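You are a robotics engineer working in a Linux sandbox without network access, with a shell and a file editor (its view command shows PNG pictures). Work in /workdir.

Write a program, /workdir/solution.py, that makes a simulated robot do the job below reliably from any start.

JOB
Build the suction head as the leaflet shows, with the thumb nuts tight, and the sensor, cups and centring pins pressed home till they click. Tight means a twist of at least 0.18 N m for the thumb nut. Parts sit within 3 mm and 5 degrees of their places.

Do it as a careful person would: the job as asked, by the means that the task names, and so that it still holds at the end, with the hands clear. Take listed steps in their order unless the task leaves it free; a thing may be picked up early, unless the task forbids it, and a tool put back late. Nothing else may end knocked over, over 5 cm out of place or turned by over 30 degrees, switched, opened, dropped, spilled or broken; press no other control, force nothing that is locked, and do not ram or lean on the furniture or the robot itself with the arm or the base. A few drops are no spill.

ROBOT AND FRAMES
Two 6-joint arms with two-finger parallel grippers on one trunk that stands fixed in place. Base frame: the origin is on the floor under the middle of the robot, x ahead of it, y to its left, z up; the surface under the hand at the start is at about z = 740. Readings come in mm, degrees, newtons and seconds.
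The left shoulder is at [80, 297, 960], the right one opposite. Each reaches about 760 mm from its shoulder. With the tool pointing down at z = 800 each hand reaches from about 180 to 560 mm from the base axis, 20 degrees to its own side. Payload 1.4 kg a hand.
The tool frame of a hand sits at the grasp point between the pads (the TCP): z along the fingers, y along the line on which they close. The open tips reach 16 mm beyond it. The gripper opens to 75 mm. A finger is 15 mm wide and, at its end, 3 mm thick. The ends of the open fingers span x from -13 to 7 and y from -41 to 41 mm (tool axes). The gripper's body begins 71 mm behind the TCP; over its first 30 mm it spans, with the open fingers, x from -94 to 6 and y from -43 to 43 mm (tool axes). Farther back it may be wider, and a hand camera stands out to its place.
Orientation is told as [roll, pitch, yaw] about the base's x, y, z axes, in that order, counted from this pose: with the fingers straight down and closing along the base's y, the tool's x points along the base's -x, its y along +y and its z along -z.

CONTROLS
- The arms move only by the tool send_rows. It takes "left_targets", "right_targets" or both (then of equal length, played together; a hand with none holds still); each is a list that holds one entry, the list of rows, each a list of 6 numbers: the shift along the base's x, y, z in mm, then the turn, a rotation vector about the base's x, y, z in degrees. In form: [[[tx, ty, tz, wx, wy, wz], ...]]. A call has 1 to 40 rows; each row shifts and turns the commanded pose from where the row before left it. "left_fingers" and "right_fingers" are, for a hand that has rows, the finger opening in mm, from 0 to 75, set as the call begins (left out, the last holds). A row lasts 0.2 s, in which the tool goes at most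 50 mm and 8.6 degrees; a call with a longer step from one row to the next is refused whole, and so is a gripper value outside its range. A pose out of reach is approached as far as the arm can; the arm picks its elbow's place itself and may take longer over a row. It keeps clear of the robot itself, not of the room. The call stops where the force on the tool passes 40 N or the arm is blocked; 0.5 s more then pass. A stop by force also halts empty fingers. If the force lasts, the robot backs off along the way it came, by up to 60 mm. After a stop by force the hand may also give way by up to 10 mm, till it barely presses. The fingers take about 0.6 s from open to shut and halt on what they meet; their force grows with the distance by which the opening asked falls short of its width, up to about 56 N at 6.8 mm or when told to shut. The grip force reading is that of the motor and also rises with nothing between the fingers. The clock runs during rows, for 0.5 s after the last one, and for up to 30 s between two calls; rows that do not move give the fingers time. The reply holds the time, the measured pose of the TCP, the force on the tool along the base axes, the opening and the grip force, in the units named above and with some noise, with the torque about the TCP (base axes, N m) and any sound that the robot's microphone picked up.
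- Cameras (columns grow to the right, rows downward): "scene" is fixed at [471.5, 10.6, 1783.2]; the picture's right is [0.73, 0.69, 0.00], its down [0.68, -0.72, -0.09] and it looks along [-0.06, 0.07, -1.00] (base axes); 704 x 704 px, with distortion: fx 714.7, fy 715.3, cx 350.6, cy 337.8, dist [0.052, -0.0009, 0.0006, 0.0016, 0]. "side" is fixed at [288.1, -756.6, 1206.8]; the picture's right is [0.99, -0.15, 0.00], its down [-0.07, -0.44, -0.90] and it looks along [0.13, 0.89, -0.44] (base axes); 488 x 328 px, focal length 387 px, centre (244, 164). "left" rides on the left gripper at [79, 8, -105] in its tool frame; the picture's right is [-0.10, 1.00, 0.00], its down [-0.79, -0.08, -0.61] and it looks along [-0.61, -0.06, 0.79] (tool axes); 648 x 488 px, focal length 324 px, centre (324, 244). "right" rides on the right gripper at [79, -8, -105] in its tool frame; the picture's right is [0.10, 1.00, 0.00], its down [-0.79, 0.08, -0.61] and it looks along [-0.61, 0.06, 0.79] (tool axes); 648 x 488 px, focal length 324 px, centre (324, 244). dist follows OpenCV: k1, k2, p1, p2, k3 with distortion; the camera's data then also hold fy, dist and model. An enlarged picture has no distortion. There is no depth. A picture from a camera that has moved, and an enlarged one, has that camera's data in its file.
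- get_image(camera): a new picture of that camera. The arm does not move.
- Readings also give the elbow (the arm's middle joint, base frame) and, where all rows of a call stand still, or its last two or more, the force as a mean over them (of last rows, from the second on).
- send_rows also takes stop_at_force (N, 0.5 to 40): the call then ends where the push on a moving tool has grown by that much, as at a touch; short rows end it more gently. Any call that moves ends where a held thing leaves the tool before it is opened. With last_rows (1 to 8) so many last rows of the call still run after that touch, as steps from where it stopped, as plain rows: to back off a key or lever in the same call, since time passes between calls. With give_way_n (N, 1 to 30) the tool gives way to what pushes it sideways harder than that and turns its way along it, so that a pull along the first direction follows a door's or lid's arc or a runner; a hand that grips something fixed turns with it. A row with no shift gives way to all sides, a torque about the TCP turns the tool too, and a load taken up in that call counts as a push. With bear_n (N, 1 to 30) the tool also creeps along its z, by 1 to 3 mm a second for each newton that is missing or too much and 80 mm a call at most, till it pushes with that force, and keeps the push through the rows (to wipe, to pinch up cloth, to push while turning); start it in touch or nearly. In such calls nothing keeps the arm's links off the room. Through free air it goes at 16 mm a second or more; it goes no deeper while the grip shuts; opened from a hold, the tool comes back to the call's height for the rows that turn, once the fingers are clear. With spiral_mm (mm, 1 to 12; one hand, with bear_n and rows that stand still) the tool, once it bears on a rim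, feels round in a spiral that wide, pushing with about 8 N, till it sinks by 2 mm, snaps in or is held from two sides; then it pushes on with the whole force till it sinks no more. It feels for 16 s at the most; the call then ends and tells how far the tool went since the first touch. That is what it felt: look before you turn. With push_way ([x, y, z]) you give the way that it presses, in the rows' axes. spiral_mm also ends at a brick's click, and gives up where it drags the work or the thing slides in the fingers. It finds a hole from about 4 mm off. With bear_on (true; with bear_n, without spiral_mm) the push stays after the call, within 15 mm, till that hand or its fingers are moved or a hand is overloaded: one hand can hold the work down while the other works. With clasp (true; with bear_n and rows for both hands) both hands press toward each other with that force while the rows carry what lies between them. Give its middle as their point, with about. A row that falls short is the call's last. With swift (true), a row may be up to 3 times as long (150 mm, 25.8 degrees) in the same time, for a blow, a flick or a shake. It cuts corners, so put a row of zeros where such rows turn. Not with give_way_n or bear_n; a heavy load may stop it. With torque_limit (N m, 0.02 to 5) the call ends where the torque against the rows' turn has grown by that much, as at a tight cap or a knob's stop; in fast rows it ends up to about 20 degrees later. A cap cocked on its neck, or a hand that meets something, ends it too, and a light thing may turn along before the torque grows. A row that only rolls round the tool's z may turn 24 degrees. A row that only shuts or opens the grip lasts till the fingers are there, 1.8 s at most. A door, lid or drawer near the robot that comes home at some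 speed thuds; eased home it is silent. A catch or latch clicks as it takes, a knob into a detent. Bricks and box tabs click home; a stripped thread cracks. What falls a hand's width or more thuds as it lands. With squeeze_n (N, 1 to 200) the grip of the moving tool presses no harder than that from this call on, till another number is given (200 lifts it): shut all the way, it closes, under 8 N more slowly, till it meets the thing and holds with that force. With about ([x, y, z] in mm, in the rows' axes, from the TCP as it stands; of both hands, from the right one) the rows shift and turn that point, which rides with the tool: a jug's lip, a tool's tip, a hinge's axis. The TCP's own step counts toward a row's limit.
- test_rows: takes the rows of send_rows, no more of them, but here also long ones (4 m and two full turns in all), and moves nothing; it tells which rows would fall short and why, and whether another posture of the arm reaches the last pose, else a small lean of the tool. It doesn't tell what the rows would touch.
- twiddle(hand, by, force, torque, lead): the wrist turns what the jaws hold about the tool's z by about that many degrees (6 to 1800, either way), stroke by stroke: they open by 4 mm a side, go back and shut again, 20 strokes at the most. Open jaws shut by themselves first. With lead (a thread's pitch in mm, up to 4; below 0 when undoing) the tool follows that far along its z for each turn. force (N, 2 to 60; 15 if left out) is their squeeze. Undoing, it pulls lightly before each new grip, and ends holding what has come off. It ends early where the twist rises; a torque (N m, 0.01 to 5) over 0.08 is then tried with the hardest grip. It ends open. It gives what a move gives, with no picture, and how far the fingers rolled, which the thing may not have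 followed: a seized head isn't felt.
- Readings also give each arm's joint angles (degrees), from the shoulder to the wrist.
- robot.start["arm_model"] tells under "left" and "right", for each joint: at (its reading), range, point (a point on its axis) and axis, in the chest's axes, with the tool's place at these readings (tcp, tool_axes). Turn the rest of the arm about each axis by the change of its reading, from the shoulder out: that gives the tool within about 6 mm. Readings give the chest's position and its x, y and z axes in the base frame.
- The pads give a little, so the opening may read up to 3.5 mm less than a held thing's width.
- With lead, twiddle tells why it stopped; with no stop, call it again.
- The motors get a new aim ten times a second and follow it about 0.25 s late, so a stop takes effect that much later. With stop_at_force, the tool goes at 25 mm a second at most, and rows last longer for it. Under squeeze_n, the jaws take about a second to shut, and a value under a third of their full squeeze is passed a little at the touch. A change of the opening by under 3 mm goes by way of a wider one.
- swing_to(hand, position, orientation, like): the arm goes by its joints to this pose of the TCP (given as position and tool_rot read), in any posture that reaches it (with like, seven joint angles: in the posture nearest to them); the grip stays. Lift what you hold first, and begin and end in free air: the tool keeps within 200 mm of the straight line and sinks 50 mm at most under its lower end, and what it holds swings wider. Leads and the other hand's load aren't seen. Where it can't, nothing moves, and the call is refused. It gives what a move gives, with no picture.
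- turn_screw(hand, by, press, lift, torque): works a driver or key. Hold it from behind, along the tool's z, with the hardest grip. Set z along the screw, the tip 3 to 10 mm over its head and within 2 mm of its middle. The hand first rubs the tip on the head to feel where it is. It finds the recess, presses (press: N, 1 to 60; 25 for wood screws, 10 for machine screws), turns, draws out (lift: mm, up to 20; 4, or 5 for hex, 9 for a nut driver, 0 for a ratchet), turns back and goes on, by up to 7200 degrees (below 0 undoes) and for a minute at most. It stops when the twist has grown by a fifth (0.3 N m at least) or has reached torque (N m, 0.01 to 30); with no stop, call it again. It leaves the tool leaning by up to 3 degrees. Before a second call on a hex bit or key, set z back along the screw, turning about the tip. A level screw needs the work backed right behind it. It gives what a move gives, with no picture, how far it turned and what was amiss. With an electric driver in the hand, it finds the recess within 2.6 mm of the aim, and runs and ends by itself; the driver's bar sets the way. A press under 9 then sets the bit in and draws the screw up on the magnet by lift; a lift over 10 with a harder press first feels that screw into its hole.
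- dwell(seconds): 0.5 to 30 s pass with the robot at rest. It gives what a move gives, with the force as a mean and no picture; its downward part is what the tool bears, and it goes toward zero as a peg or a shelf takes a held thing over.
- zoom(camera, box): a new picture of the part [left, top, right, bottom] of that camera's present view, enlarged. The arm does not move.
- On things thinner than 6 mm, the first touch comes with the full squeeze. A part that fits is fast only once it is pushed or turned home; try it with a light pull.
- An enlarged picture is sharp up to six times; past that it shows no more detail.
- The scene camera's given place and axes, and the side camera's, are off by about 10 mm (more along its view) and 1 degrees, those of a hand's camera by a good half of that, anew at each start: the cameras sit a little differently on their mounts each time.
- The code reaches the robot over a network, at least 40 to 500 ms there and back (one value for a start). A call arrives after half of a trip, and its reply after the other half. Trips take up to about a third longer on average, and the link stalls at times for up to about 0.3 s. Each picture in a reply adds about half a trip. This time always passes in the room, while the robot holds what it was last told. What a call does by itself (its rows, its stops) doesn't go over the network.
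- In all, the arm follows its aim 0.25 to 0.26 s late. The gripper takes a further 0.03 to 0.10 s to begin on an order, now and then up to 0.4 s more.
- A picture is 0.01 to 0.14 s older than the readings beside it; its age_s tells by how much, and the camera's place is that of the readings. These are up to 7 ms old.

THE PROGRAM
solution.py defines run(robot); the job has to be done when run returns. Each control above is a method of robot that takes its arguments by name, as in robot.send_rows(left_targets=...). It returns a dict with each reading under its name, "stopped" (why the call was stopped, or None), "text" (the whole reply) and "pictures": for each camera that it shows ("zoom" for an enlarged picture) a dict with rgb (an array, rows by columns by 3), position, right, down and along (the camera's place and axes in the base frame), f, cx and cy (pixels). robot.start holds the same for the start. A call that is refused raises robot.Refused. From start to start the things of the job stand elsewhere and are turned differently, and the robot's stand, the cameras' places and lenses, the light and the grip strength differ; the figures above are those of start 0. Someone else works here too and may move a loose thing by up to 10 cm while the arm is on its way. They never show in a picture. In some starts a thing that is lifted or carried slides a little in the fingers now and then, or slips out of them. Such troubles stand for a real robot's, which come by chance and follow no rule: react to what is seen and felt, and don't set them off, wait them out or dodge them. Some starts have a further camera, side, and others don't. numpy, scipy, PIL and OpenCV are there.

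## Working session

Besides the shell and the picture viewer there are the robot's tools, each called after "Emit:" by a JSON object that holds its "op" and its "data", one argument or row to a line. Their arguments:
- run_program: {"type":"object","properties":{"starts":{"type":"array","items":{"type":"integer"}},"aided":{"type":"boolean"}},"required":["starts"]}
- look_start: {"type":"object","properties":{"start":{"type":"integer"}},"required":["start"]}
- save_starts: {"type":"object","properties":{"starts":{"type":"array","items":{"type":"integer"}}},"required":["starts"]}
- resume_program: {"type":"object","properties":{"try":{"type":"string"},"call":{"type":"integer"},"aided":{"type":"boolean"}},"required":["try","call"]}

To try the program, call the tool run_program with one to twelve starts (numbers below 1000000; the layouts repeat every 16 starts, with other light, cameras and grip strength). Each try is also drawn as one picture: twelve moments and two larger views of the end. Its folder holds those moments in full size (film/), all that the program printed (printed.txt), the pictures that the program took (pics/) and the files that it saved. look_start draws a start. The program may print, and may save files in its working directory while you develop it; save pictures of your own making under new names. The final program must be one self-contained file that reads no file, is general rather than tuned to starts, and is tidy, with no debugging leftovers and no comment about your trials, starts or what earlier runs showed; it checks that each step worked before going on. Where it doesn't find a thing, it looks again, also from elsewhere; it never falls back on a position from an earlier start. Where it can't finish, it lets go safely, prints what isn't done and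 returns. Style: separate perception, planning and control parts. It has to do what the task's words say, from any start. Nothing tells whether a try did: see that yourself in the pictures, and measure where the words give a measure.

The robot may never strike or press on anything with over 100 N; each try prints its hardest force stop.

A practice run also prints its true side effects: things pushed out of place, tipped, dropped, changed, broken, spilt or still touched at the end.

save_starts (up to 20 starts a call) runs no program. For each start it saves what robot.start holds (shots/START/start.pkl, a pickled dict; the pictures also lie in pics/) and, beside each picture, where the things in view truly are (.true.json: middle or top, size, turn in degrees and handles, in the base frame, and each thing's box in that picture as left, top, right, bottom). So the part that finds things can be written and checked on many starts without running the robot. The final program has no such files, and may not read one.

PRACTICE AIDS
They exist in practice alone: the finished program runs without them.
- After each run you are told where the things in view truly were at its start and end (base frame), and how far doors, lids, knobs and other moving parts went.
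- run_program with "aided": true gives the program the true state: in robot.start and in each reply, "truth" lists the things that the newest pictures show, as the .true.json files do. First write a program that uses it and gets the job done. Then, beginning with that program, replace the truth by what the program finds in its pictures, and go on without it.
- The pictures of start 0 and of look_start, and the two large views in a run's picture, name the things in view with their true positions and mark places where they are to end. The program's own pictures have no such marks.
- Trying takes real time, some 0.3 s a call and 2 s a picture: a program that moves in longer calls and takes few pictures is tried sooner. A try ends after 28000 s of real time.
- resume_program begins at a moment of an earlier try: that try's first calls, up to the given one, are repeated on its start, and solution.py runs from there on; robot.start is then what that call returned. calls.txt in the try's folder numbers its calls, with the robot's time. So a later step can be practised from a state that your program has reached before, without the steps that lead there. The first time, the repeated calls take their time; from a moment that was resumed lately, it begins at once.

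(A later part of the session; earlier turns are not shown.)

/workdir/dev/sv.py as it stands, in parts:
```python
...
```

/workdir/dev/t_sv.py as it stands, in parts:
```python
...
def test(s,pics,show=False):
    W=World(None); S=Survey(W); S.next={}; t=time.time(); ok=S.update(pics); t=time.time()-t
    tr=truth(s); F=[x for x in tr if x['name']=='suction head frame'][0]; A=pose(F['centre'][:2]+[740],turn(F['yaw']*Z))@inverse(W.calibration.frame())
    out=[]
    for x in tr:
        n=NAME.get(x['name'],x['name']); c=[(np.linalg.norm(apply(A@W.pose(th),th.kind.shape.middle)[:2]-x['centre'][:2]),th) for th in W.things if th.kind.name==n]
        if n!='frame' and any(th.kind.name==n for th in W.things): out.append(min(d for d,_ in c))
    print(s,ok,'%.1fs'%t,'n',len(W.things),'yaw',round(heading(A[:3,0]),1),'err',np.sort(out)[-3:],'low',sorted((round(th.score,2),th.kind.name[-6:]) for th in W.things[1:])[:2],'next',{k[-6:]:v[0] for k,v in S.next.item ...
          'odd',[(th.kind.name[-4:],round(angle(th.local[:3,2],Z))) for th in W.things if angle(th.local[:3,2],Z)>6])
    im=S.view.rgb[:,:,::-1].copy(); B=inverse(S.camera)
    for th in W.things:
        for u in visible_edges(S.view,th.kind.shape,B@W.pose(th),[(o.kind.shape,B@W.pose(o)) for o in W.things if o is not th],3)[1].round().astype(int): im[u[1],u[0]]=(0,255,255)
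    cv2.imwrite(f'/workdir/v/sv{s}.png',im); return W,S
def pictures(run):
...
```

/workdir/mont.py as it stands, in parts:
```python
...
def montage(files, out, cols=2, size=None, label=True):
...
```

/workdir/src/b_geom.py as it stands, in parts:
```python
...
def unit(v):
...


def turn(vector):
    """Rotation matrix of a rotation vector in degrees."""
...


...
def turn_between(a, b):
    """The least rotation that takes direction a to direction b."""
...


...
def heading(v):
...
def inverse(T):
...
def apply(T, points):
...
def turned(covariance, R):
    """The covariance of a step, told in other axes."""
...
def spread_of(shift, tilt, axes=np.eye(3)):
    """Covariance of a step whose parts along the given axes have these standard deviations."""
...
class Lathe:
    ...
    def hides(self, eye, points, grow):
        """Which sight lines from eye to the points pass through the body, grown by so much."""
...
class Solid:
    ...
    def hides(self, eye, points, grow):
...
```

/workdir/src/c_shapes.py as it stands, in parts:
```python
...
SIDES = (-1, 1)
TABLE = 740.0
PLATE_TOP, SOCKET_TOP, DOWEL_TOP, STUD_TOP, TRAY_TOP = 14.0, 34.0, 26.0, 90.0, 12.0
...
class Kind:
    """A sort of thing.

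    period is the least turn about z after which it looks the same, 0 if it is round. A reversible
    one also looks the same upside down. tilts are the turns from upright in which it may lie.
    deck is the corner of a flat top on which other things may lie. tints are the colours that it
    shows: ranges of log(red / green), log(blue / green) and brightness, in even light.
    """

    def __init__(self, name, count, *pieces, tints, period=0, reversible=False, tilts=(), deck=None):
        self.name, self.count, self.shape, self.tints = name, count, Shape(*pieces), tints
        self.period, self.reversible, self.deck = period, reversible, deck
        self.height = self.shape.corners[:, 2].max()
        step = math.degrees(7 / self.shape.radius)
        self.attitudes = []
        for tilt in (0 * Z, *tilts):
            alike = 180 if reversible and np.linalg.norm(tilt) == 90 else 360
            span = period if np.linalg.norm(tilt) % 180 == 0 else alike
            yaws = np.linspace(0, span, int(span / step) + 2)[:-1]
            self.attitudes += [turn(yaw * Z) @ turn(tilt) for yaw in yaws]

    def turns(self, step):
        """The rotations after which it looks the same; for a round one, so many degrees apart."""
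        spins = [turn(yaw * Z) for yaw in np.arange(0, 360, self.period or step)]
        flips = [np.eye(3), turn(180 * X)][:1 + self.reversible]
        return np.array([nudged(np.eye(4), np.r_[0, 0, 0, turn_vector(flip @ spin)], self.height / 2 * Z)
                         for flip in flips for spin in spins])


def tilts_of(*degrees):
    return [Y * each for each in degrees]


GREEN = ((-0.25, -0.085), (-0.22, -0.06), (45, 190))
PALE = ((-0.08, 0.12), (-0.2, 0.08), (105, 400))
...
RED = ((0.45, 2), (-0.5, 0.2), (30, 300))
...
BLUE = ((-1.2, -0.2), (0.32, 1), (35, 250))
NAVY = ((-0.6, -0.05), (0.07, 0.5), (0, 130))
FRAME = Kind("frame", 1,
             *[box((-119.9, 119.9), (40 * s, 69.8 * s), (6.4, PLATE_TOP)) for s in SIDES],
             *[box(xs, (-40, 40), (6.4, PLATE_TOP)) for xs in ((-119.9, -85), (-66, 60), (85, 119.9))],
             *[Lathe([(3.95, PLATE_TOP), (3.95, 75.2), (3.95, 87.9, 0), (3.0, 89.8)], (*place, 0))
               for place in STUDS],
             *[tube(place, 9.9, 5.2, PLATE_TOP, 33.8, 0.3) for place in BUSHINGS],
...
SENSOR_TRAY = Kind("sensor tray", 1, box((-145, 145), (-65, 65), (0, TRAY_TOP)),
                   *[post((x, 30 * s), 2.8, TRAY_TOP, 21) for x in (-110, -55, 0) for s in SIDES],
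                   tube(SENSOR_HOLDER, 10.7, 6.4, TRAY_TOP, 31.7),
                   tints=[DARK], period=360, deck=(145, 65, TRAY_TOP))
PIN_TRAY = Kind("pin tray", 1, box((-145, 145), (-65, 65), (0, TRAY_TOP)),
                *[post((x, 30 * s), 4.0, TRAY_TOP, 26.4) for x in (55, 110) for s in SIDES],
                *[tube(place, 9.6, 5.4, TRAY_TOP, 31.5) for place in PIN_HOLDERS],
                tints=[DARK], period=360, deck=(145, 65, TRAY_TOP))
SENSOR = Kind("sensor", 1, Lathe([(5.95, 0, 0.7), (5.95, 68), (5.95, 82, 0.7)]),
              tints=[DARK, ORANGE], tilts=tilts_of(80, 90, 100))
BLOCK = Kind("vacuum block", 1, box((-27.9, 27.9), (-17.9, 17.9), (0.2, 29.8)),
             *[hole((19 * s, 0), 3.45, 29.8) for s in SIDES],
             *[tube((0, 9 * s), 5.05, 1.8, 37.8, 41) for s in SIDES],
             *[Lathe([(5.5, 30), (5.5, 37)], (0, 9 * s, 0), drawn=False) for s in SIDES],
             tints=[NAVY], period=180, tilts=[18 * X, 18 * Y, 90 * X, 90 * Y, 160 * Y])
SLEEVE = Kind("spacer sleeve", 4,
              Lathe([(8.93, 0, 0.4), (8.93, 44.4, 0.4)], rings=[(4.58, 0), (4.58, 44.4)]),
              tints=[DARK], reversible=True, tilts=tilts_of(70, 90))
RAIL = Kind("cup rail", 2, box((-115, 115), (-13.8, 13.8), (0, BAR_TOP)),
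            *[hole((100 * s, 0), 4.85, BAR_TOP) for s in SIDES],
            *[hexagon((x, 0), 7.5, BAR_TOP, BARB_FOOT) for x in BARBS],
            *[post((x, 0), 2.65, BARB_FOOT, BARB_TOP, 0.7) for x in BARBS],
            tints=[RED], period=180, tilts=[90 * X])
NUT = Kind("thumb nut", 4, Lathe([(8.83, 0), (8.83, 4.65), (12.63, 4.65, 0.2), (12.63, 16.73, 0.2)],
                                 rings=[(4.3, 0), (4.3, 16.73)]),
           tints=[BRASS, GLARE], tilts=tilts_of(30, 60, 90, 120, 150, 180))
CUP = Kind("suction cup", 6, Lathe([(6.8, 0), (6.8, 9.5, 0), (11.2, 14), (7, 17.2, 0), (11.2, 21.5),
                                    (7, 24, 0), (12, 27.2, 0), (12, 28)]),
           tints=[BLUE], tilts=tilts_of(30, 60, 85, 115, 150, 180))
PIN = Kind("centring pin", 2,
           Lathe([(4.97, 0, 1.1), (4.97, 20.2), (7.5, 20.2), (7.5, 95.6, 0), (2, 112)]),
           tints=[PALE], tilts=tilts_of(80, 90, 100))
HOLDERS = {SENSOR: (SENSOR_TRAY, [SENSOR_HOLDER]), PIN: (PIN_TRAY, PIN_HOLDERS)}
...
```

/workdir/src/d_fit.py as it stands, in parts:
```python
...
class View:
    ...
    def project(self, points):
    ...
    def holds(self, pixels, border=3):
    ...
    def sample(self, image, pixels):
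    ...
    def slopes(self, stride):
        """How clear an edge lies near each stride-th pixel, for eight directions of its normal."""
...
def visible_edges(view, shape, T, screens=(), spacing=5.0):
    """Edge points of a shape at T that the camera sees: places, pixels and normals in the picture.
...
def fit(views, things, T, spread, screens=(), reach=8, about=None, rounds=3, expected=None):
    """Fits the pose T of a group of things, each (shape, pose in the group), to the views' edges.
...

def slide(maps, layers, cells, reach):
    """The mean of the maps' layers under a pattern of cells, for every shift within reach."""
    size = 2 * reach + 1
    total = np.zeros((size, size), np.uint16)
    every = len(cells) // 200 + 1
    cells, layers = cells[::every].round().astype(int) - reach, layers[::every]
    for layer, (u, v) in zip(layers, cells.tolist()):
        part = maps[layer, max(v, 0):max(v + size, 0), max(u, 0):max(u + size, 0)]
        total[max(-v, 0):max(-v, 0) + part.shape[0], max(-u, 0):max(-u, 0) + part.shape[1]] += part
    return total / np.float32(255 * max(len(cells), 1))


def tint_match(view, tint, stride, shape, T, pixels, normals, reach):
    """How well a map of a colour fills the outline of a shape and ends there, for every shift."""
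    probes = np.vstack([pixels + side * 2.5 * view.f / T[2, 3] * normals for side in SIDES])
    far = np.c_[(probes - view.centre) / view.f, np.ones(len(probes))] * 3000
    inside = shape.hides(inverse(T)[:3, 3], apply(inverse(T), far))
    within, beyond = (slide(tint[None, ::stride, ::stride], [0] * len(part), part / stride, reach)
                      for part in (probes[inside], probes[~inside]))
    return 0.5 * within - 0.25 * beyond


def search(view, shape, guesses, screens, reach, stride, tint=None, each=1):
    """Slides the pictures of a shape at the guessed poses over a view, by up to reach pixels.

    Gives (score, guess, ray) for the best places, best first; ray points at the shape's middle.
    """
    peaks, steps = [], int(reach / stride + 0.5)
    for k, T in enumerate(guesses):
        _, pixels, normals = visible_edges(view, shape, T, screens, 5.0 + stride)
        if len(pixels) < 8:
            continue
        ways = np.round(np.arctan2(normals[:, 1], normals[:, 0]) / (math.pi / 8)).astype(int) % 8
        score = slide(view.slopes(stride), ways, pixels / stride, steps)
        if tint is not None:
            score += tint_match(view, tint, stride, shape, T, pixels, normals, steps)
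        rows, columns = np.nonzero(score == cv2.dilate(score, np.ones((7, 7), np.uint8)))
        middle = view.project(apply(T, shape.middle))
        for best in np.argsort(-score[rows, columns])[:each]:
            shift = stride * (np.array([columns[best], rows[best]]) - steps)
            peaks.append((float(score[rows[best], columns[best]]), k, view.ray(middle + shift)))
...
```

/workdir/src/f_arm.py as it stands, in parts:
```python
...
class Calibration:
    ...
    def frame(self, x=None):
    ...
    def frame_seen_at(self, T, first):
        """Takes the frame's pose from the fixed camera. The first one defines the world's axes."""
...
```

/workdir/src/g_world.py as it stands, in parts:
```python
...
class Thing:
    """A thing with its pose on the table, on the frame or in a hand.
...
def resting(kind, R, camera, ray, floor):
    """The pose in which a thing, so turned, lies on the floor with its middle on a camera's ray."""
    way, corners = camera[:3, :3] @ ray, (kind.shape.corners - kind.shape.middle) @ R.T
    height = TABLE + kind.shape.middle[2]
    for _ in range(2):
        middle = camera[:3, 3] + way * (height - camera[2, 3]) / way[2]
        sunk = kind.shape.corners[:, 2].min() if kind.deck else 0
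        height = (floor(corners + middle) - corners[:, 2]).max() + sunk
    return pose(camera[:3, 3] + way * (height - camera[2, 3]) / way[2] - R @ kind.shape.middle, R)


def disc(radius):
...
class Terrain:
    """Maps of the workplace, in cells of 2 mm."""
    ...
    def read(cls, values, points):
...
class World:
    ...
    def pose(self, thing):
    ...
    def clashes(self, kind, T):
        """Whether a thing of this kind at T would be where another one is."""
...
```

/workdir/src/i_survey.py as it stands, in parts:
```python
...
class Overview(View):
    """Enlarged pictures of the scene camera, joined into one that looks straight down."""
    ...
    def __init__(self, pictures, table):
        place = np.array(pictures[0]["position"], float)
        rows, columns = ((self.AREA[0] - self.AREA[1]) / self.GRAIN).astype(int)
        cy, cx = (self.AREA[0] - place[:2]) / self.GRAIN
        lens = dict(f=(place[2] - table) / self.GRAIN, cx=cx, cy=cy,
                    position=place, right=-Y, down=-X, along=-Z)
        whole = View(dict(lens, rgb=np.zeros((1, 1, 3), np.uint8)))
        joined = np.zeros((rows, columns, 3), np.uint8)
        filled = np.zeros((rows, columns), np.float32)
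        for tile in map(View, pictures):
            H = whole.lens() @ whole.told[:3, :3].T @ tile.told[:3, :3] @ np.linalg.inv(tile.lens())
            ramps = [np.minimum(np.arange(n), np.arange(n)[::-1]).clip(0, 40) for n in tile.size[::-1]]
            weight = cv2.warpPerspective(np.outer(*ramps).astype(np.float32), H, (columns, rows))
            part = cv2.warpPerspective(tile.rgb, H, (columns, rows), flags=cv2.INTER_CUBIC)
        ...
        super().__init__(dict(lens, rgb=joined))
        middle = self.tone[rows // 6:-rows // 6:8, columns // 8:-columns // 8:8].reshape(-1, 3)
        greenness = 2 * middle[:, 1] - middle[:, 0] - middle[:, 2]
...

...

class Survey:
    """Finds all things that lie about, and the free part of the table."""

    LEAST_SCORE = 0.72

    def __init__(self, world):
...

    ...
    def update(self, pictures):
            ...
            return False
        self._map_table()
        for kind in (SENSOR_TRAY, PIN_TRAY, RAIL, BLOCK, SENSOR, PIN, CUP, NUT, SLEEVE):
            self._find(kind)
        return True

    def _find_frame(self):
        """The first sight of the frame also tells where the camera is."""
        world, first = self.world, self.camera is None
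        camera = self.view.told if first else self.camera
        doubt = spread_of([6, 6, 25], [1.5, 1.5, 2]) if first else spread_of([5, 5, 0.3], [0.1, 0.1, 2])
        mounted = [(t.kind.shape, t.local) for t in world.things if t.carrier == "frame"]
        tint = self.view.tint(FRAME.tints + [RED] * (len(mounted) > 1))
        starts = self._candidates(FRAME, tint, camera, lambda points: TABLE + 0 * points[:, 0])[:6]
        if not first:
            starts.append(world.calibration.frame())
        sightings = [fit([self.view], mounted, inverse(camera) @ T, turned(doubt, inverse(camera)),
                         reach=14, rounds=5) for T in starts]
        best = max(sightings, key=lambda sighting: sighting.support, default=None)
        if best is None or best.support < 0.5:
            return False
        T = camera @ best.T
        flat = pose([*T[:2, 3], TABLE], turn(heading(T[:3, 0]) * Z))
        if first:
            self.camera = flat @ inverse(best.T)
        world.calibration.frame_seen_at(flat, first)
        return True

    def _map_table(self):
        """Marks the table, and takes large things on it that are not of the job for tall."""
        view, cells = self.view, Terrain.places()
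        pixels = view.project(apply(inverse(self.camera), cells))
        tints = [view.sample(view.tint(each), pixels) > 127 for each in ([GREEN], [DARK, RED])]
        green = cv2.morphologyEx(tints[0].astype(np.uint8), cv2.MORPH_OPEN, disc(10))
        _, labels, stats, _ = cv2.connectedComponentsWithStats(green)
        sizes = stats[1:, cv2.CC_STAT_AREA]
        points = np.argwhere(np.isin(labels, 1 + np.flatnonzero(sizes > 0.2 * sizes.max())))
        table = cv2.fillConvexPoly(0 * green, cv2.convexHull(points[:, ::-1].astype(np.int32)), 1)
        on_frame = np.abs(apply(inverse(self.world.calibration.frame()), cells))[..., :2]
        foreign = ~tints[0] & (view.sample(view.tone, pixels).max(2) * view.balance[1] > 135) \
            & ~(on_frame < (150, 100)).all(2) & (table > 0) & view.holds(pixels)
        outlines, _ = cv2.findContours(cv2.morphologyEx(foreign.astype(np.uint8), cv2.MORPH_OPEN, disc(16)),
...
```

View /workdir/v/a.png

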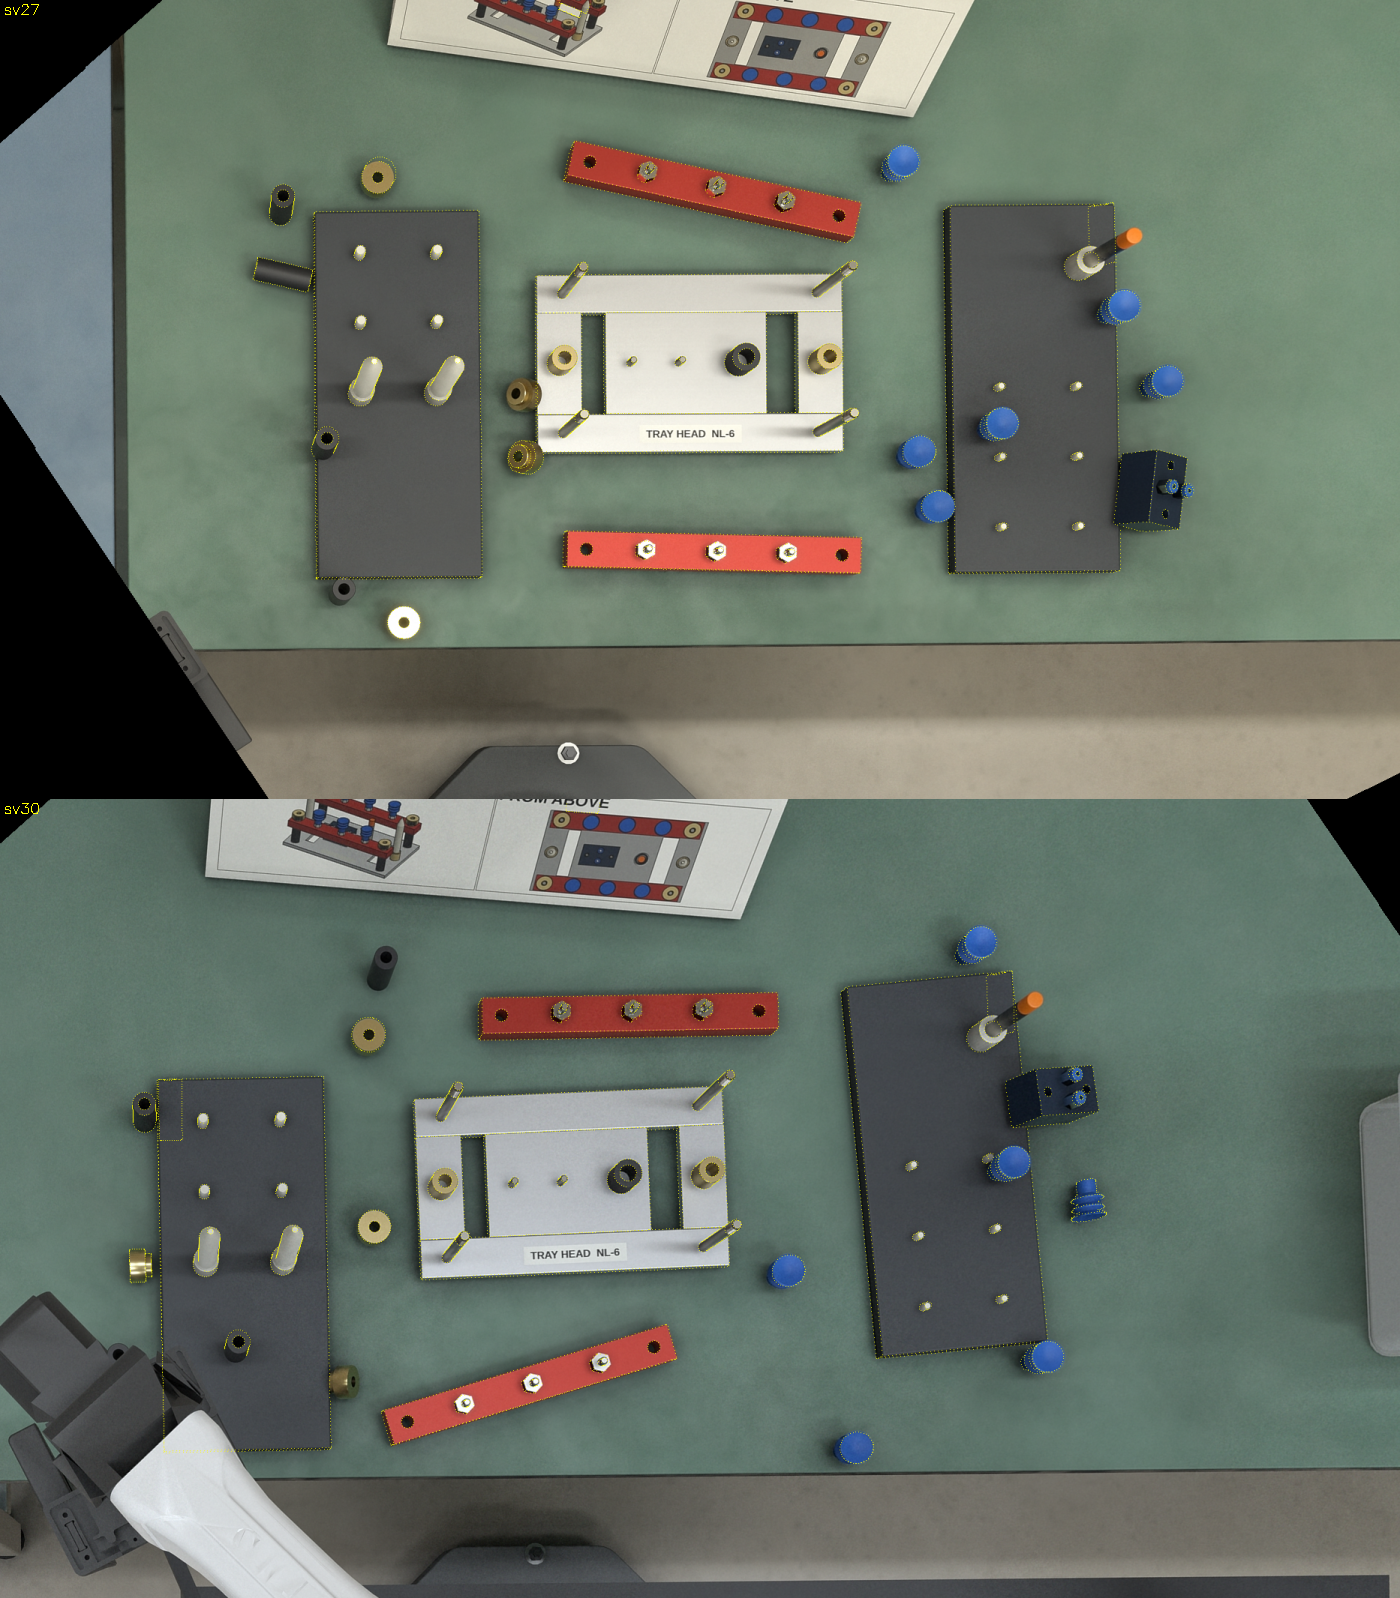

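```bash
cd /workdir && python3 - <<'P'
s=open('src/d_fit.py').read()
a=s.index('def slide(')
s=s[:a]+'''def slide(maps, layers, cells, reach):
    """The mean of the maps' layers under a pattern of cells, for every shift within reach."""
    shifts, (u, v) = np.arange(-reach, reach + 1), cells.round().astype(int).T
    _, height, width = maps.shape
    rows = ((v[:, None] + shifts).clip(0, height - 1) + layers[:, None] * height) * width
    columns = (u[:, None] + shifts).clip(0, width - 1)
    total = maps.ravel()[rows[:, :, None] + columns[:, None, :]].sum(0, dtype=np.uint16)
    return total / np.float32(255 * max(len(cells), 1))


class Pattern:
    """The picture of a shape as a pattern of edges, with probes just inside and outside it."""

    def __init__(self, view, shape, T, screens, spacing):
        _, pixels, normals = visible_edges(view, shape, T, screens, spacing)
        every = len(pixels) // 120 + 1
        self.view, self.middle = view, view.project(apply(T, shape.middle))
        self.offsets, self.normals = pixels[::every] - self.middle, normals[::every]
        self.ways = np.arctan2(self.normals[:, 1], self.normals[:, 0]) * 8 / math.pi
        self.shape, self.T, self.probes = shape, T, None

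    def edge_match(self, roll, stride, reach):
        cells = (self.middle + self.offsets @ turn(roll * Z)[:2, :2].T) / stride
        return slide(self.view.slopes(stride), np.round(self.ways + roll / 22.5).astype(int) % 8, cells, reach)

    def tint_match(self, tint, roll, stride, reach):
        """How well a map of a colour, with a cell for each stride, fills the outline and ends there."""
        if self.probes is None:
            view, back = self.view, inverse(self.T)
            probes = np.vstack([self.offsets + side * 2.5 * view.f / self.T[2, 3] * self.normals
                                for side in SIDES])
            far = np.c_[(probes + self.middle - view.centre) / view.f, np.ones(len(probes))] * 3000
            inside = self.shape.hides(back[:3, 3], apply(back, far))
            self.probes = probes[inside][::2], probes[~inside]
        within, beyond = (slide(tint[None], np.zeros(len(probes), int),
                                (self.middle + probes @ turn(roll * Z)[:2, :2].T) / stride, reach)
                          for probes in self.probes)
        return 0.5 * within - 0.25 * beyond


def search(view, shape, guesses, screens, reach, stride, rolls=(0,), tint=None, each=1):
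    """Slides and rolls the pictures of a shape at the guessed poses over a view, up to reach pixels.

    Gives the poses that match best, the best first.
    """
    peaks, steps = [], int(reach / stride + 0.5)
    for T in guesses:
        pattern = Pattern(view, shape, T, screens, 5.0 + stride)
        for roll in rolls if len(pattern.ways) > 7 else ():
            score = pattern.edge_match(roll, stride, steps)
            if tint is not None:
                score += pattern.tint_match(tint, roll, stride, steps)
            for _ in range(each):
                _, best, _, (u, v) = cv2.minMaxLoc(score)
                cv2.circle(score, (u, v), 3, -1, -1)
                peaks.append((best, T, roll, pattern.middle, stride * (np.array([u, v]) - steps)))
    for _, T, roll, middle, shift in sorted(peaks, key=lambda peak: -peak[0]):
        ray = unit(view.ray(middle))
        yield pose(R=turn_between(ray, view.ray(middle + shift)) @ turn(ray * roll)) @ T


def any_attitude(kind, middle):
    """Poses of a round thing with its middle there which, rolled about the line of sight, are all
    that it can have; and those rolls."""
    step = min(math.degrees(6 / kind.shape.radius), 22.5)
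    facing = turn_between(Z, -middle)
    attitudes = [facing @ turn(aspect * Y) for aspect in np.arange(10, 91 if kind.reversible else 171, 20)]
    return [pose(middle - R @ kind.shape.middle, R) for R in attitudes], np.arange(0, 360, step)
'''
open('src/d_fit.py','w').write(s)

s=open('src/c_shapes.py').read()
a=s.index('        step = math.degrees(7'); b=s.index('    def turns(self')
s=s[:a]+'\n'+s[b:]
s=s.replace("self.period, self.reversible, self.deck = period, reversible, deck","self.period, self.reversible, self.deck = period, reversible, deck\n        self.tilts = [turn(tilt) for tilt in (0 * Z, *tilts)]")
s=s.replace('''def tilts_of(*degrees):
    return [Y * each for each in degrees]


''','')
import re
s=re.sub(r", tilts=tilts_of\([^)]*\)","",s)
s=s.replace("tilts=[18 * X, 18 * Y, 90 * X, 90 * Y, 160 * Y])","\n             tilts=[s * tilt for s in SIDES for tilt in (18 * X, 18 * Y, 90 * X, 90 * Y, 160 * Y)])").replace("period=180, \n","period=180,\n").replace("tilts=[90 * X])","tilts=[90 * X, -90 * X])")
s=s.replace("tilts are the turns from upright in which it may lie.","tilts are the turns from upright in which one that is not\n    round may lie.").replace("round may lie.\n    deck","round may lie. deck")
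open('src/c_shapes.py','w').write(s)

s=open('src/g_world.py').read()
s=s.replace('''        sunk = kind.shape.corners[:, 2].min() if kind.deck else 0
        height = (floor(corners + middle) - corners[:, 2]).max() + sunk
''','''        height = (floor(corners + middle) - corners[:, 2]).max()
''').replace("    for _ in range(2):\n        middle = camera","    for _ in range(0 if kind.deck else 2):\n        middle = camera")
open('src/g_world.py','w').write(s)

s=open('src/i_survey.py').read()
a=s.index("        middle = self.tone[rows"); b=s.index("class Survey:")
s=s[:a]+'''        small = self.tone[::2, ::2]
        middle = small[rows // 12:-rows // 12:4, columns // 16:-columns // 16:4].reshape(-1, 3)
        greenness = 2 * middle[:, 1] - middle[:, 0] - middle[:, 2]
        balance = (115, 136, 118) / np.median(middle[greenness > np.median(greenness)], axis=0)
        r, g, b = cv2.split(small * np.float32(balance))
        self.traits = np.dstack([np.log((r + 8) / (g + 8)), np.log((b + 8) / (g + 8)), (r + g + b) / 3])

    def tint(self, tints):
        """A map, half the picture's size, of where one of these colours shows."""
        return np.max([cv2.inRange(self.traits, *np.array(tint, float).T) for tint in tints], axis=0)

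    def outline(self, points):
        """A map like that of what the hull of some points covers."""
        hull = cv2.convexHull((self.project(points) / 2).round().astype(np.int32))
        return cv2.fillConvexPoly(np.zeros(self.traits.shape[:2], np.uint8), hull, 255) > 0

    def plain(self, area):
        """The part of an area that has the same colour as its surroundings in that area."""
        levels = np.dstack([128 + 100 * self.traits[..., :2], 40 * np.log(self.traits[..., 2] + 8)])
        levels = levels.clip(0, 255).astype(np.uint8)
        usual = cv2.medianBlur(np.where(area[..., None], levels, np.median(levels[area], 0).astype(np.uint8)), 45)
        return area & (cv2.absdiff(levels, usual) < (8, 8, 6)).all(2)

    def places(self, kind, tint, count):
        """Where the footprint of a kind covers a colour best: (ray, yaw), the best first."""
        shrink = 3 if kind.shape.radius > 100 else 1
        small = cv2.resize(tint, None, fx=1 / shrink, fy=1 / shrink, interpolation=cv2.INTER_AREA) / np.float32(255)
        half = np.ptp(kind.shape.corners, axis=0)[:2] / 2 / (2 * shrink * self.GRAIN)
        span = int(np.linalg.norm(half)) + 4
        cells = np.mgrid[-span:span + 1, -span:span + 1].transpose(1, 2, 0)
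        best, yaws = np.zeros((2,) + small.shape, np.float32)
        for yaw in np.arange(0, 180, max(3.0, 90 / half[0])) if kind.period else (0,):
            beyond = (np.abs(cells @ turn(yaw * Z)[:2, :2]) - half).max(2)
            inside, rim = beyond < 0, (beyond > 1) & (beyond < 3)
            match = cv2.filter2D(small, -1, np.float32(inside / inside.sum() - 0.3 * rim / rim.sum()))
            yaws[match > best], best = yaw, np.maximum(match, best)
        for _ in range(count):
            _, most, _, (u, v) = cv2.minMaxLoc(best)
            if most > 0.2:
                yield self.ray(2 * shrink * np.array([u, v]) + shrink - 1), float(yaws[v, u])
            cv2.circle(best, (u, v), int(1.6 * half.min()), 0, -1)


'''+s[b:]
a=s.index("        self._map_table()")
s=s[:a]+'''        self._map_table()
        for kind in (SENSOR_TRAY, PIN_TRAY):
            self._find(kind, self.on_table)
        free = self.on_table.copy()
        for thing in world.things:
            if thing.kind.deck:
                slab = np.array(thing.kind.deck) * list(itertools.product(SIDES, SIDES, (0, 1)))
                free &= ~self.view.plain(self.view.outline(apply(inverse(self.camera) @ world.pose(thing), slab)))
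        for kind in (RAIL, BLOCK, SENSOR, PIN, CUP, NUT, SLEEVE):
            self._find(kind, free)
        return True

    def _find_frame(self):
        """The first sight of the frame also tells where the camera is."""
        world, view, first = self.world, self.view, self.camera is None
        camera = view.told if first else self.camera
        back = inverse(camera)
        doubt = spread_of([8, 8, 25], [1.5, 1.5, 2]) if first else spread_of([5, 5, 0.3], [0.1, 0.1, 2])
        mounted = [(t.kind.shape, t.local) for t in world.things if t.carrier == "frame"]
        starts = [] if first else [back @ world.calibration.frame()]
        for ray, yaw in view.places(FRAME, view.tint([PALE] + [RED, BLUE, NAVY] * (len(mounted) > 1)), 3):
            for flip in (0, 180):
                guess = back @ resting(FRAME, turn((yaw + flip) * Z), camera, ray, None)
                starts += itertools.islice(search(view, FRAME.shape, [guess], (), 40, 4, (-3, 0, 3)), 1)
        rough = [fit([view], mounted[:1], T, turned(doubt, back), reach=14) for T in starts]
        rough = sorted(rough, key=lambda sighting: -sighting.support)[:2]
        best = max((fit([view], mounted, each.T, turned(doubt, back), reach=5) for each in rough),
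                   key=lambda sighting: sighting.support, default=None)
        if best is None or best.support < 0.5:
            return False
        T = camera @ best.T
        flat = pose([*T[:2, 3], TABLE], turn(heading(T[:3, 0]) * Z))
        if first:
            self.camera = flat @ inverse(best.T)
        world.calibration.frame_seen_at(flat, first)
        return True

    def _map_table(self):
        """Marks the table top, and what stands on it that is large, bright and not the frame."""
        view, cells = self.view, Terrain.places()
        pixels = view.project(apply(inverse(self.camera), cells))
        green = cv2.morphologyEx(view.sample(view.tint([GREEN]), pixels / 2), cv2.MORPH_OPEN, disc(12)) > 127
        _, labels, stats, _ = cv2.connectedComponentsWithStats(np.uint8(green & view.holds(pixels)))
        sizes = stats[1:, cv2.CC_STAT_AREA]
        points = np.argwhere(np.isin(labels, 1 + np.flatnonzero(sizes > 0.2 * sizes.max())))
        table = cv2.fillConvexPoly(np.zeros(Terrain.SIZE, np.uint8),
                                   cv2.convexHull(points[:, ::-1].astype(np.int32)), 1)
        by_frame = (np.abs(apply(inverse(self.world.calibration.frame()), cells))[..., :2] < (160, 110)).all(2)
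        bright = (view.sample(view.tint([PALE]), pixels / 2) > 127) & ~by_frame & view.holds(pixels)
        bright = cv2.morphologyEx(np.uint8(bright) * table, cv2.MORPH_CLOSE, disc(6))
        foreign = np.zeros(Terrain.SIZE, np.uint8)
        for outline in cv2.findContours(bright, cv2.RETR_EXTERNAL, cv2.CHAIN_APPROX_SIMPLE)[0]:
            if min(cv2.minAreaRect(outline)[1]) > 15 and cv2.contourArea(outline) > 900:
                cv2.fillConvexPoly(foreign, cv2.convexHull(outline), 1)
        self.world.table_top = (table > foreign)
        self.world.ground = TABLE + np.minimum(4 * cv2.distanceTransform(foreign, cv2.DIST_L2, 3), 270)
        rays = np.dstack([(2 * np.indices(view.traits.shape[:2])[::-1].transpose(1, 2, 0) - view.centre) / view.f,
                          np.ones(view.traits.shape[:2])]) @ self.camera[:3, :3].T
        places = self.camera[:3, 3] + rays * (TABLE + 10 - self.camera[2, 3]) / rays[..., 2:]
        self.on_table = Terrain.read(cv2.dilate(table, disc(10)) > foreign, places)

    def _find(self, kind, area):
        """Adds as many things of a kind as are missing, if they show in that part of the picture."""
        world, view, back = self.world, self.view, inverse(self.camera)
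        wanted = kind.count - sum(thing.kind is kind for thing in world.things)
        tint = view.tint(kind.tints) * area
        tray, holders = HOLDERS.get(kind, (None, ()))
        found = [self._judge(kind, world.pose(thing) @ pose([*place, TRAY_TOP]), tint)
                 for thing in world.things for place in holders if thing.kind is tray and wanted]
        if sum(score > self.SURE for score, _ in found) < wanted:
            for ray, yaw in view.places(kind, tint, 2 * wanted + (2 if kind.period else 8)):
                found.append(self._recognise(kind, ray, yaw, tint))
                sure = np.array([T[:3, 3] for score, T in found if score > self.SURE]).reshape(-1, 3)
                apart = np.linalg.norm(sure[:, None] - sure, axis=2) + np.tri(len(sure)) * 99 > 20
                if apart.all(0).sum() >= wanted + bool(kind.deck):
                    break
        for score, T in sorted(found, key=lambda each: -each[0]):
            if score > self.LEAST and wanted and not world.clashes(kind, T):
                world.things.append(Thing(kind, T, spread_of([1.5, 1.5, 2.5], 5)))
                world.things[-1].score = score # DEV
                wanted -= 1
            elif score > 0.5 and not world.clashes(kind, T): # DEV
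                self.next[kind.name]=round(score,2); break # DEV

    def _recognise(self, kind, ray, yaw, tint):
        """The best score and pose of a kind near a ray. It is first tried as it usually stands."""
        view, camera, back, floor = self.view, self.camera, inverse(self.camera), self.world.floor
        reach = np.clip(0.6 * kind.shape.radius, 10, 24) / view.GRAIN
        attitudes = [turn((yaw + flip) * Z) @ tilt for tilt in kind.tilts for flip in range(0, kind.period or 1, 180)]
        guesses = [back @ resting(kind, R, camera, ray, floor) for R in attitudes]
        rolls = np.arange(-2, 3) * math.degrees(5 / kind.shape.radius) if kind.period else (0,)
        trials = [([guess], rolls, 1, 0.1) for guess in guesses[:1 + kind.period // 360]]
        if len(kind.tilts) > 1:
            trials.append((guesses[1:], rolls, 3, 0))
        elif not kind.period:
            trials.append((*any_attitude(kind, apply(guesses[0], kind.shape.middle)), 4, 0))
        best = (0.0, np.eye(4))
        for guesses, rolls, count, bonus in trials:
            if bonus or best[0] < self.PLAIN:
                for T in itertools.islice(search(view, kind.shape, guesses, (), reach, 2, rolls, tint), count):
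                    R = camera[:3, :3] @ T[:3, :3]
                    R = turn_between(R[:, 2], Z) @ R if bonus else R
                    T = resting(kind, R, camera, apply(T, kind.shape.middle), floor)
                    if not self.world.clashes(kind, T):
                        score, T = self._judge(kind, T, tint)
                        best = max(best, (score + bonus, T), key=lambda each: each[0])
        return best

    def _judge(self, kind, T, tint):
        """Fits a kind from a pose. Gives a score by its edges and its colour, and the fitted pose."""
        world, back = self.world, inverse(self.camera)
        screens = [(thing.kind.shape, back @ world.pose(thing)) for thing in world.things
                   if np.linalg.norm(world.pose(thing)[:2, 3] - T[:2, 3])
                   < thing.kind.shape.radius + kind.shape.radius + 50]
        doubt = spread_of([4, 4, 1], [0.2, 0.2, 3]) if kind.deck else spread_of([3, 3, 2.5], [5, 5, 8])
        sighting = fit([self.view], [(kind.shape, np.eye(4))], back @ T, turned(doubt, back), screens, 7)
        if sighting.count < 20:
            return 0.0, T
        match = Pattern(self.view, kind.shape, sighting.T, screens, 5).tint_match(tint, 0, 2, 0)
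        return sighting.support + match.item(), self.camera @ sighting.T
'''
s=s.replace("    LEAST_SCORE = 0.72\n","    LEAST, SURE, PLAIN = 0.75, 1.0, 1.3\n")
open('src/i_survey.py','w').write(s)
s=open('dev/t_sv.py').read()
s=s.replace("(round(th.score,2),","(float(round(th.score,2)),").replace("v[0] for k,v","float(v) for k,v")
open('dev/t_sv.py','w').write(s)
P
cd dev; env | grep -i thread; python3 t_sv.py 17 19 20 21 22 23 24 27 28 29 30 31
```

```text
17 True 19.4s n 20 yaw -0.2 err [  6.5  63.5 251.1] low [(1.04, 'p rail'), (1.06, 'n tray')] next {'r tray': 0.95, 'sleeve': 0.75} odd [('lock', 20), (' cup', 23), (' nut', 10), (' nut', 15)]
19 True 16.3s n 22 yaw -0.8 err [  2.6   3.  110.9] low [(1.03, 'sleeve'), (1.08, 'r tray')] next {'r tray': 0.98} odd [('lock', 16), (' nut', 23), (' nut', 23), ('eeve', 28)]
20 True 22.0s n 23 yaw 0.6 err [ 19.3 109.7 607.6] low [(1.01, 'sleeve'), (1.02, 'r tray')] next {'r tray': 1.0, 'sensor': 0.95} odd [('lock', 17), ('nsor', 144), (' cup', 9), ('eeve', 21), ('eeve', 18)]
21 True 16.5s n 22 yaw 0.4 err [  1.9   7.  145.6] low [(0.92, 'sleeve'), (1.12, 'mb nut')] next {'r tray': 0.88, 'mb nut': 0.79, 'sleeve': 0.9} odd [(' cup', 17), (' cup', 28), (' cup', 26), (' cup', 13), (' nut', 21), ('eeve', 91)]
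22 True 13.0s n 22 yaw 0.1 err [ 1.8  4.4 53. ] low [(1.03, 'sleeve'), (1.16, 'n tray')] next {'r tray': 1.02, 'sleeve': 0.96} odd [(' cup', 21), ('eeve', 26)]
23 True 15.4s n 21 yaw 0.7 err [  3.3 154.  166.8] low [(0.98, 'mb nut'), (1.04, 'r tray')] next {'r tray': 0.97, 'mb nut': 0.96, 'sleeve': 0.68} odd [('lock', 13), (' cup', 29), (' cup', 29), (' nut', 8), (' nut', 22), (' nut', 91), ('eeve', 85)]
24 True 14.6s n 22 yaw -0.2 err [  3.3   5.8 237.7] low [(1.02, 'sleeve'), (1.13, 'r tray')] next {'r tray': 1.03} odd [('lock', 14), (' cup', 23), (' cup', 24), (' cup', 21)]
27 True 15.4s n 21 yaw -0.2 err [  2.  140.9 141.1] low [(1.08, 'mb nut'), (1.11, 'n tray')] next {'r tray': 0.99, 'sleeve': 0.64} odd [('lock', 25), (' nut', 20), (' nut', 137), ('eeve', 90)]
28 True 13.4s n 21 yaw 0.4 err [  2.4   3.  167.9] low [(1.17, 'sleeve'), (1.2, 'n tray')] next {'r tray': 1.07} odd [('lock', 12), (' cup', 19), (' nut', 27), ('eeve', 90)]
29 False 2.1s n 1 yaw -90.0 err [] low [] next {} odd []Traceback (most recent call last):
  File "/workdir/dev/t_sv.py", line 21, in <module>
    for s in map(int,sys.argv[1:]): W,S=test(s,pictures(f'007_start{s}'))
                                        ~~~~^^^^^^^^^^^^^^^^^^^^^^^^^^^^^
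  File "/workdir/dev/t_sv.py", line 14, in test
    im=S.view.rgb[:,:,::-1].copy(); B=inverse(S.camera)
                                      ~~~~~~~^^^^^^^^^^
  File "/workdir/src/b_geom.py", line 51, in inverse
    return pose(-T[:3, :3].T @ T[:3, 3], T[:3, :3].T)
                 ~^^^^^^^^
TypeError: 'NoneType' object is not subscriptable
```

```bash
cd /workdir && python3 - <<'P'
import cv2
from mont import montage
montage([cv2.imread(f'v/sv{s}.png')[100:950,130:1750] for s in (17,20,23,28)],'v/a.png',2,1000)
P
cd dev;  python3 -m cProfile -s tottime t_sv.py 28 | head -22 | cut -c1-150
```

```text
28 True 16.7s n 21 yaw 0.4 err [  2.4   3.  167.9] low [(1.17, 'sleeve'), (1.2, 'n tray')] next {'r tray': 1.07} odd [('lock', 12), (' cup', 19), (' n
         1846886 function calls (1830945 primitive calls) in 17.911 seconds

   Ordered by: internal time

   ncalls  tottime  percall  cumtime  percall filename:lineno(function)
      290    9.498    0.033    9.498    0.033 {filter2D}
     1404    0.703    0.001    0.860    0.001 d_fit.py:37(slopes)
    39094    0.555    0.000    0.555    0.000 {method 'reduce' of 'numpy.ufunc' objects}
     4318    0.441    0.000    0.642    0.000 d_fit.py:156(slide)
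     3481    0.426    0.000    0.548    0.000 b_geom.py:157(hides)
       28    0.414    0.015    0.414    0.015 {warpPerspective}
     1111    0.314    0.000    0.550    0.000 b_geom.py:130(edges)
     6598    0.285    0.000    0.285    0.000 {Rodrigues}
       22    0.254    0.012    0.254    0.012 {GaussianBlur}
       14    0.247    0.018    0.247    0.018 {imread}
       35    0.237    0.007    9.924    0.284 i_survey.py:50(places)
    11930    0.153    0.000    0.153    0.000 {method 'astype' of 'numpy.ndarray' objects}
        3    0.146    0.049    0.146    0.049 {medianBlur}
       79    0.145    0.002    2.413    0.031 d_fit.py:107(fit)
    14918    0.116    0.000    0.148    0.000 _methods.py:98(_clip)
      367    0.115    0.000    0.365    0.001 b_geom.py:206(edges)
```

View /workdir/v/a.png

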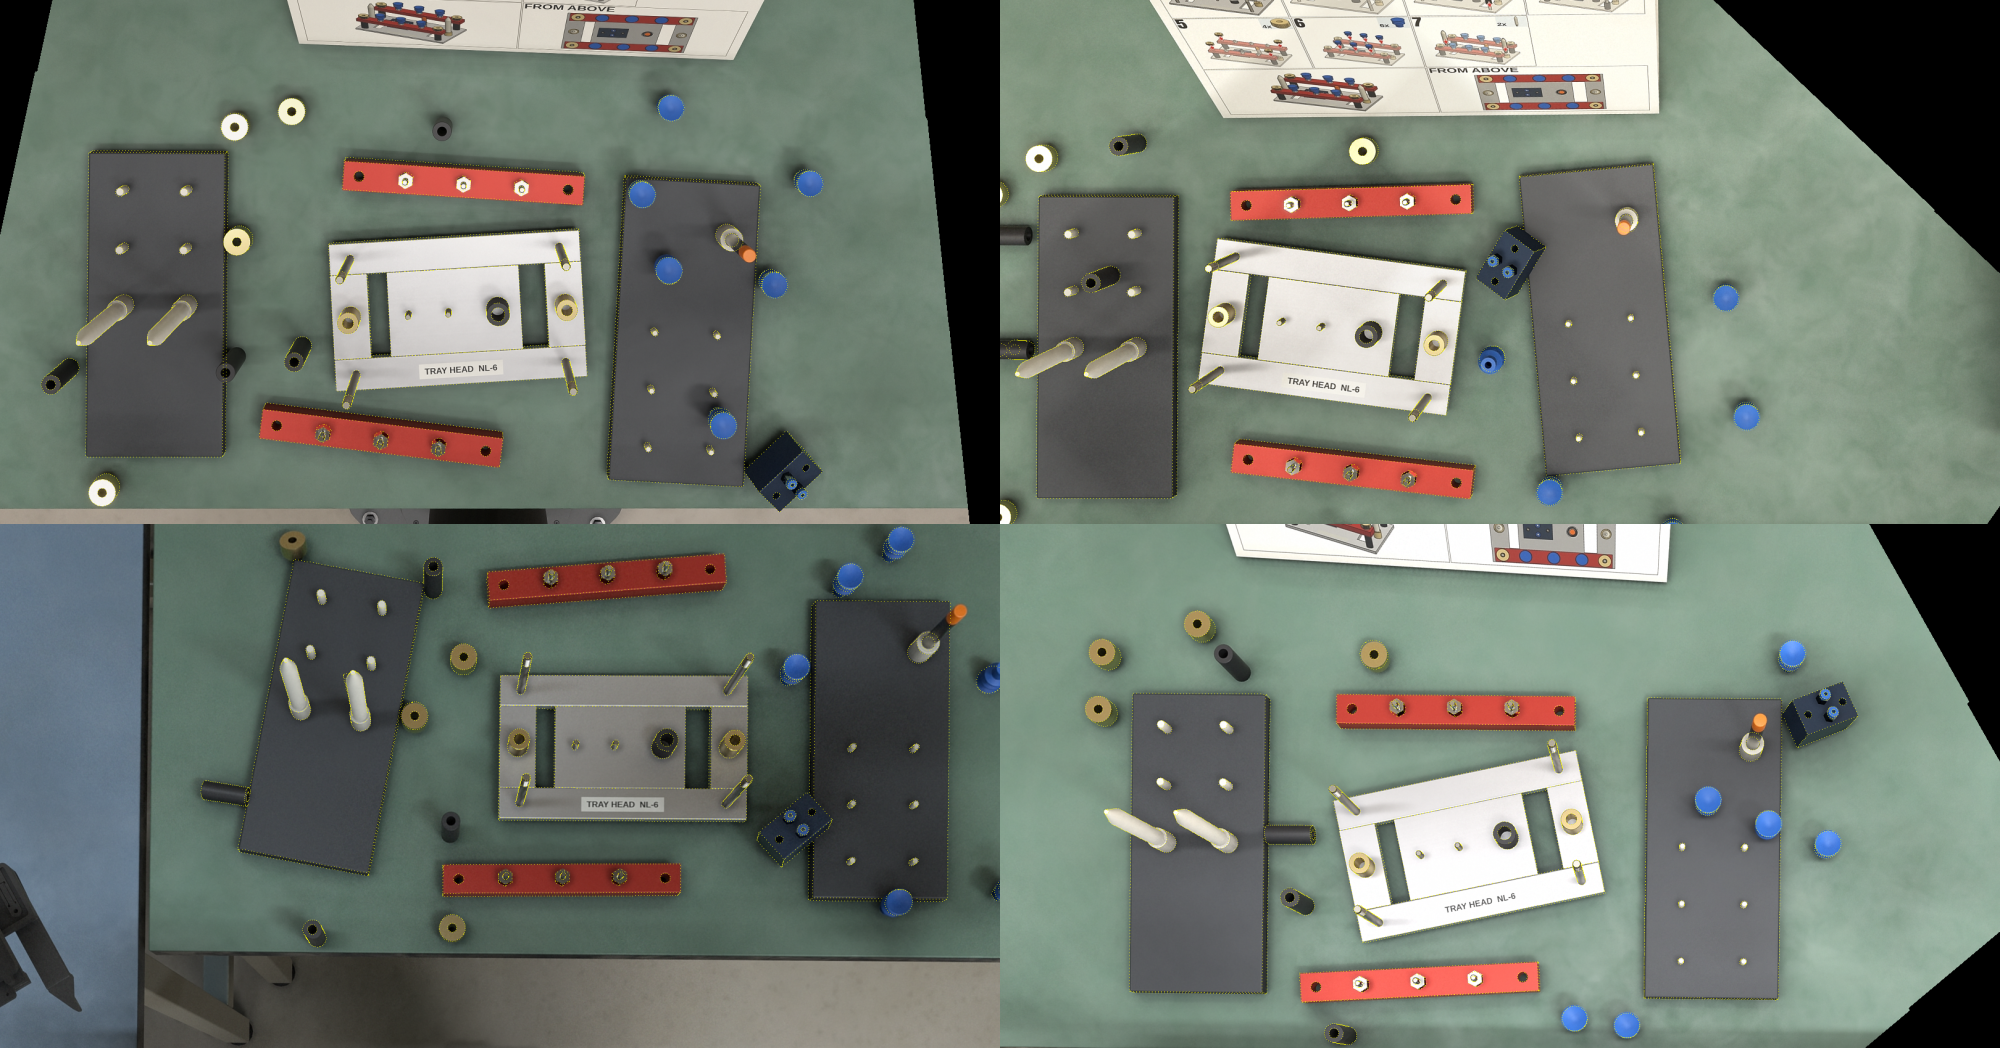

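```bash
cd /workdir && python3 - <<'P'
s=open('src/i_survey.py').read()
s=s.replace("shrink = 3 if kind.shape.radius > 100 else 1","shrink = max(1, int(kind.shape.radius ** 0.5 / 2.2)) if kind.period else 1")
s=s.replace("        for kind in (RAIL, BLOCK,","        self.free=free # DEV\n        for kind in (RAIL, BLOCK,")
open('src/i_survey.py','w').write(s)
P
cd dev; cat > t2.py <<'P'
from t_sv import *
ims=[]
for s in (17,23,28,29):
    try: W,S=test(s,pictures(f'007_start{s}')); v=S.view; fr=S.free
    except Exception: v=Overview(pictures(f'007_start{s}'),740); fr=1
    ims.append(np.dstack([v.tint([DARK])*fr,v.tint([GREEN])//3,v.tint([PALE])*fr]).astype(np.uint8))
montage(ims,'../v/a.png',2)
P
python3 t2.py
```

```text
17 True 10.7s n 20 yaw -0.2 err [  6.5  63.5 251.1] low [(1.04, 'p rail'), (1.06, 'n tray')] next {'r tray': 0.95, 'sleeve': 0.75} odd [('lock', 20), (' cup', 23), (' nut', 10), (' nut', 15)]
23 False 1.9s n 1 yaw -90.0 err [] low [] next {} odd []
28 True 10.0s n 21 yaw 0.4 err [  2.4   3.  169.5] low [(1.2, 'n tray'), (1.2, 'sleeve')] next {'r tray': 1.07} odd [('lock', 12), (' cup', 19), (' nut', 27), ('eeve', 72)]
29 False 1.7s n 1 yaw -90.0 err [] low [] next {} odd []
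```

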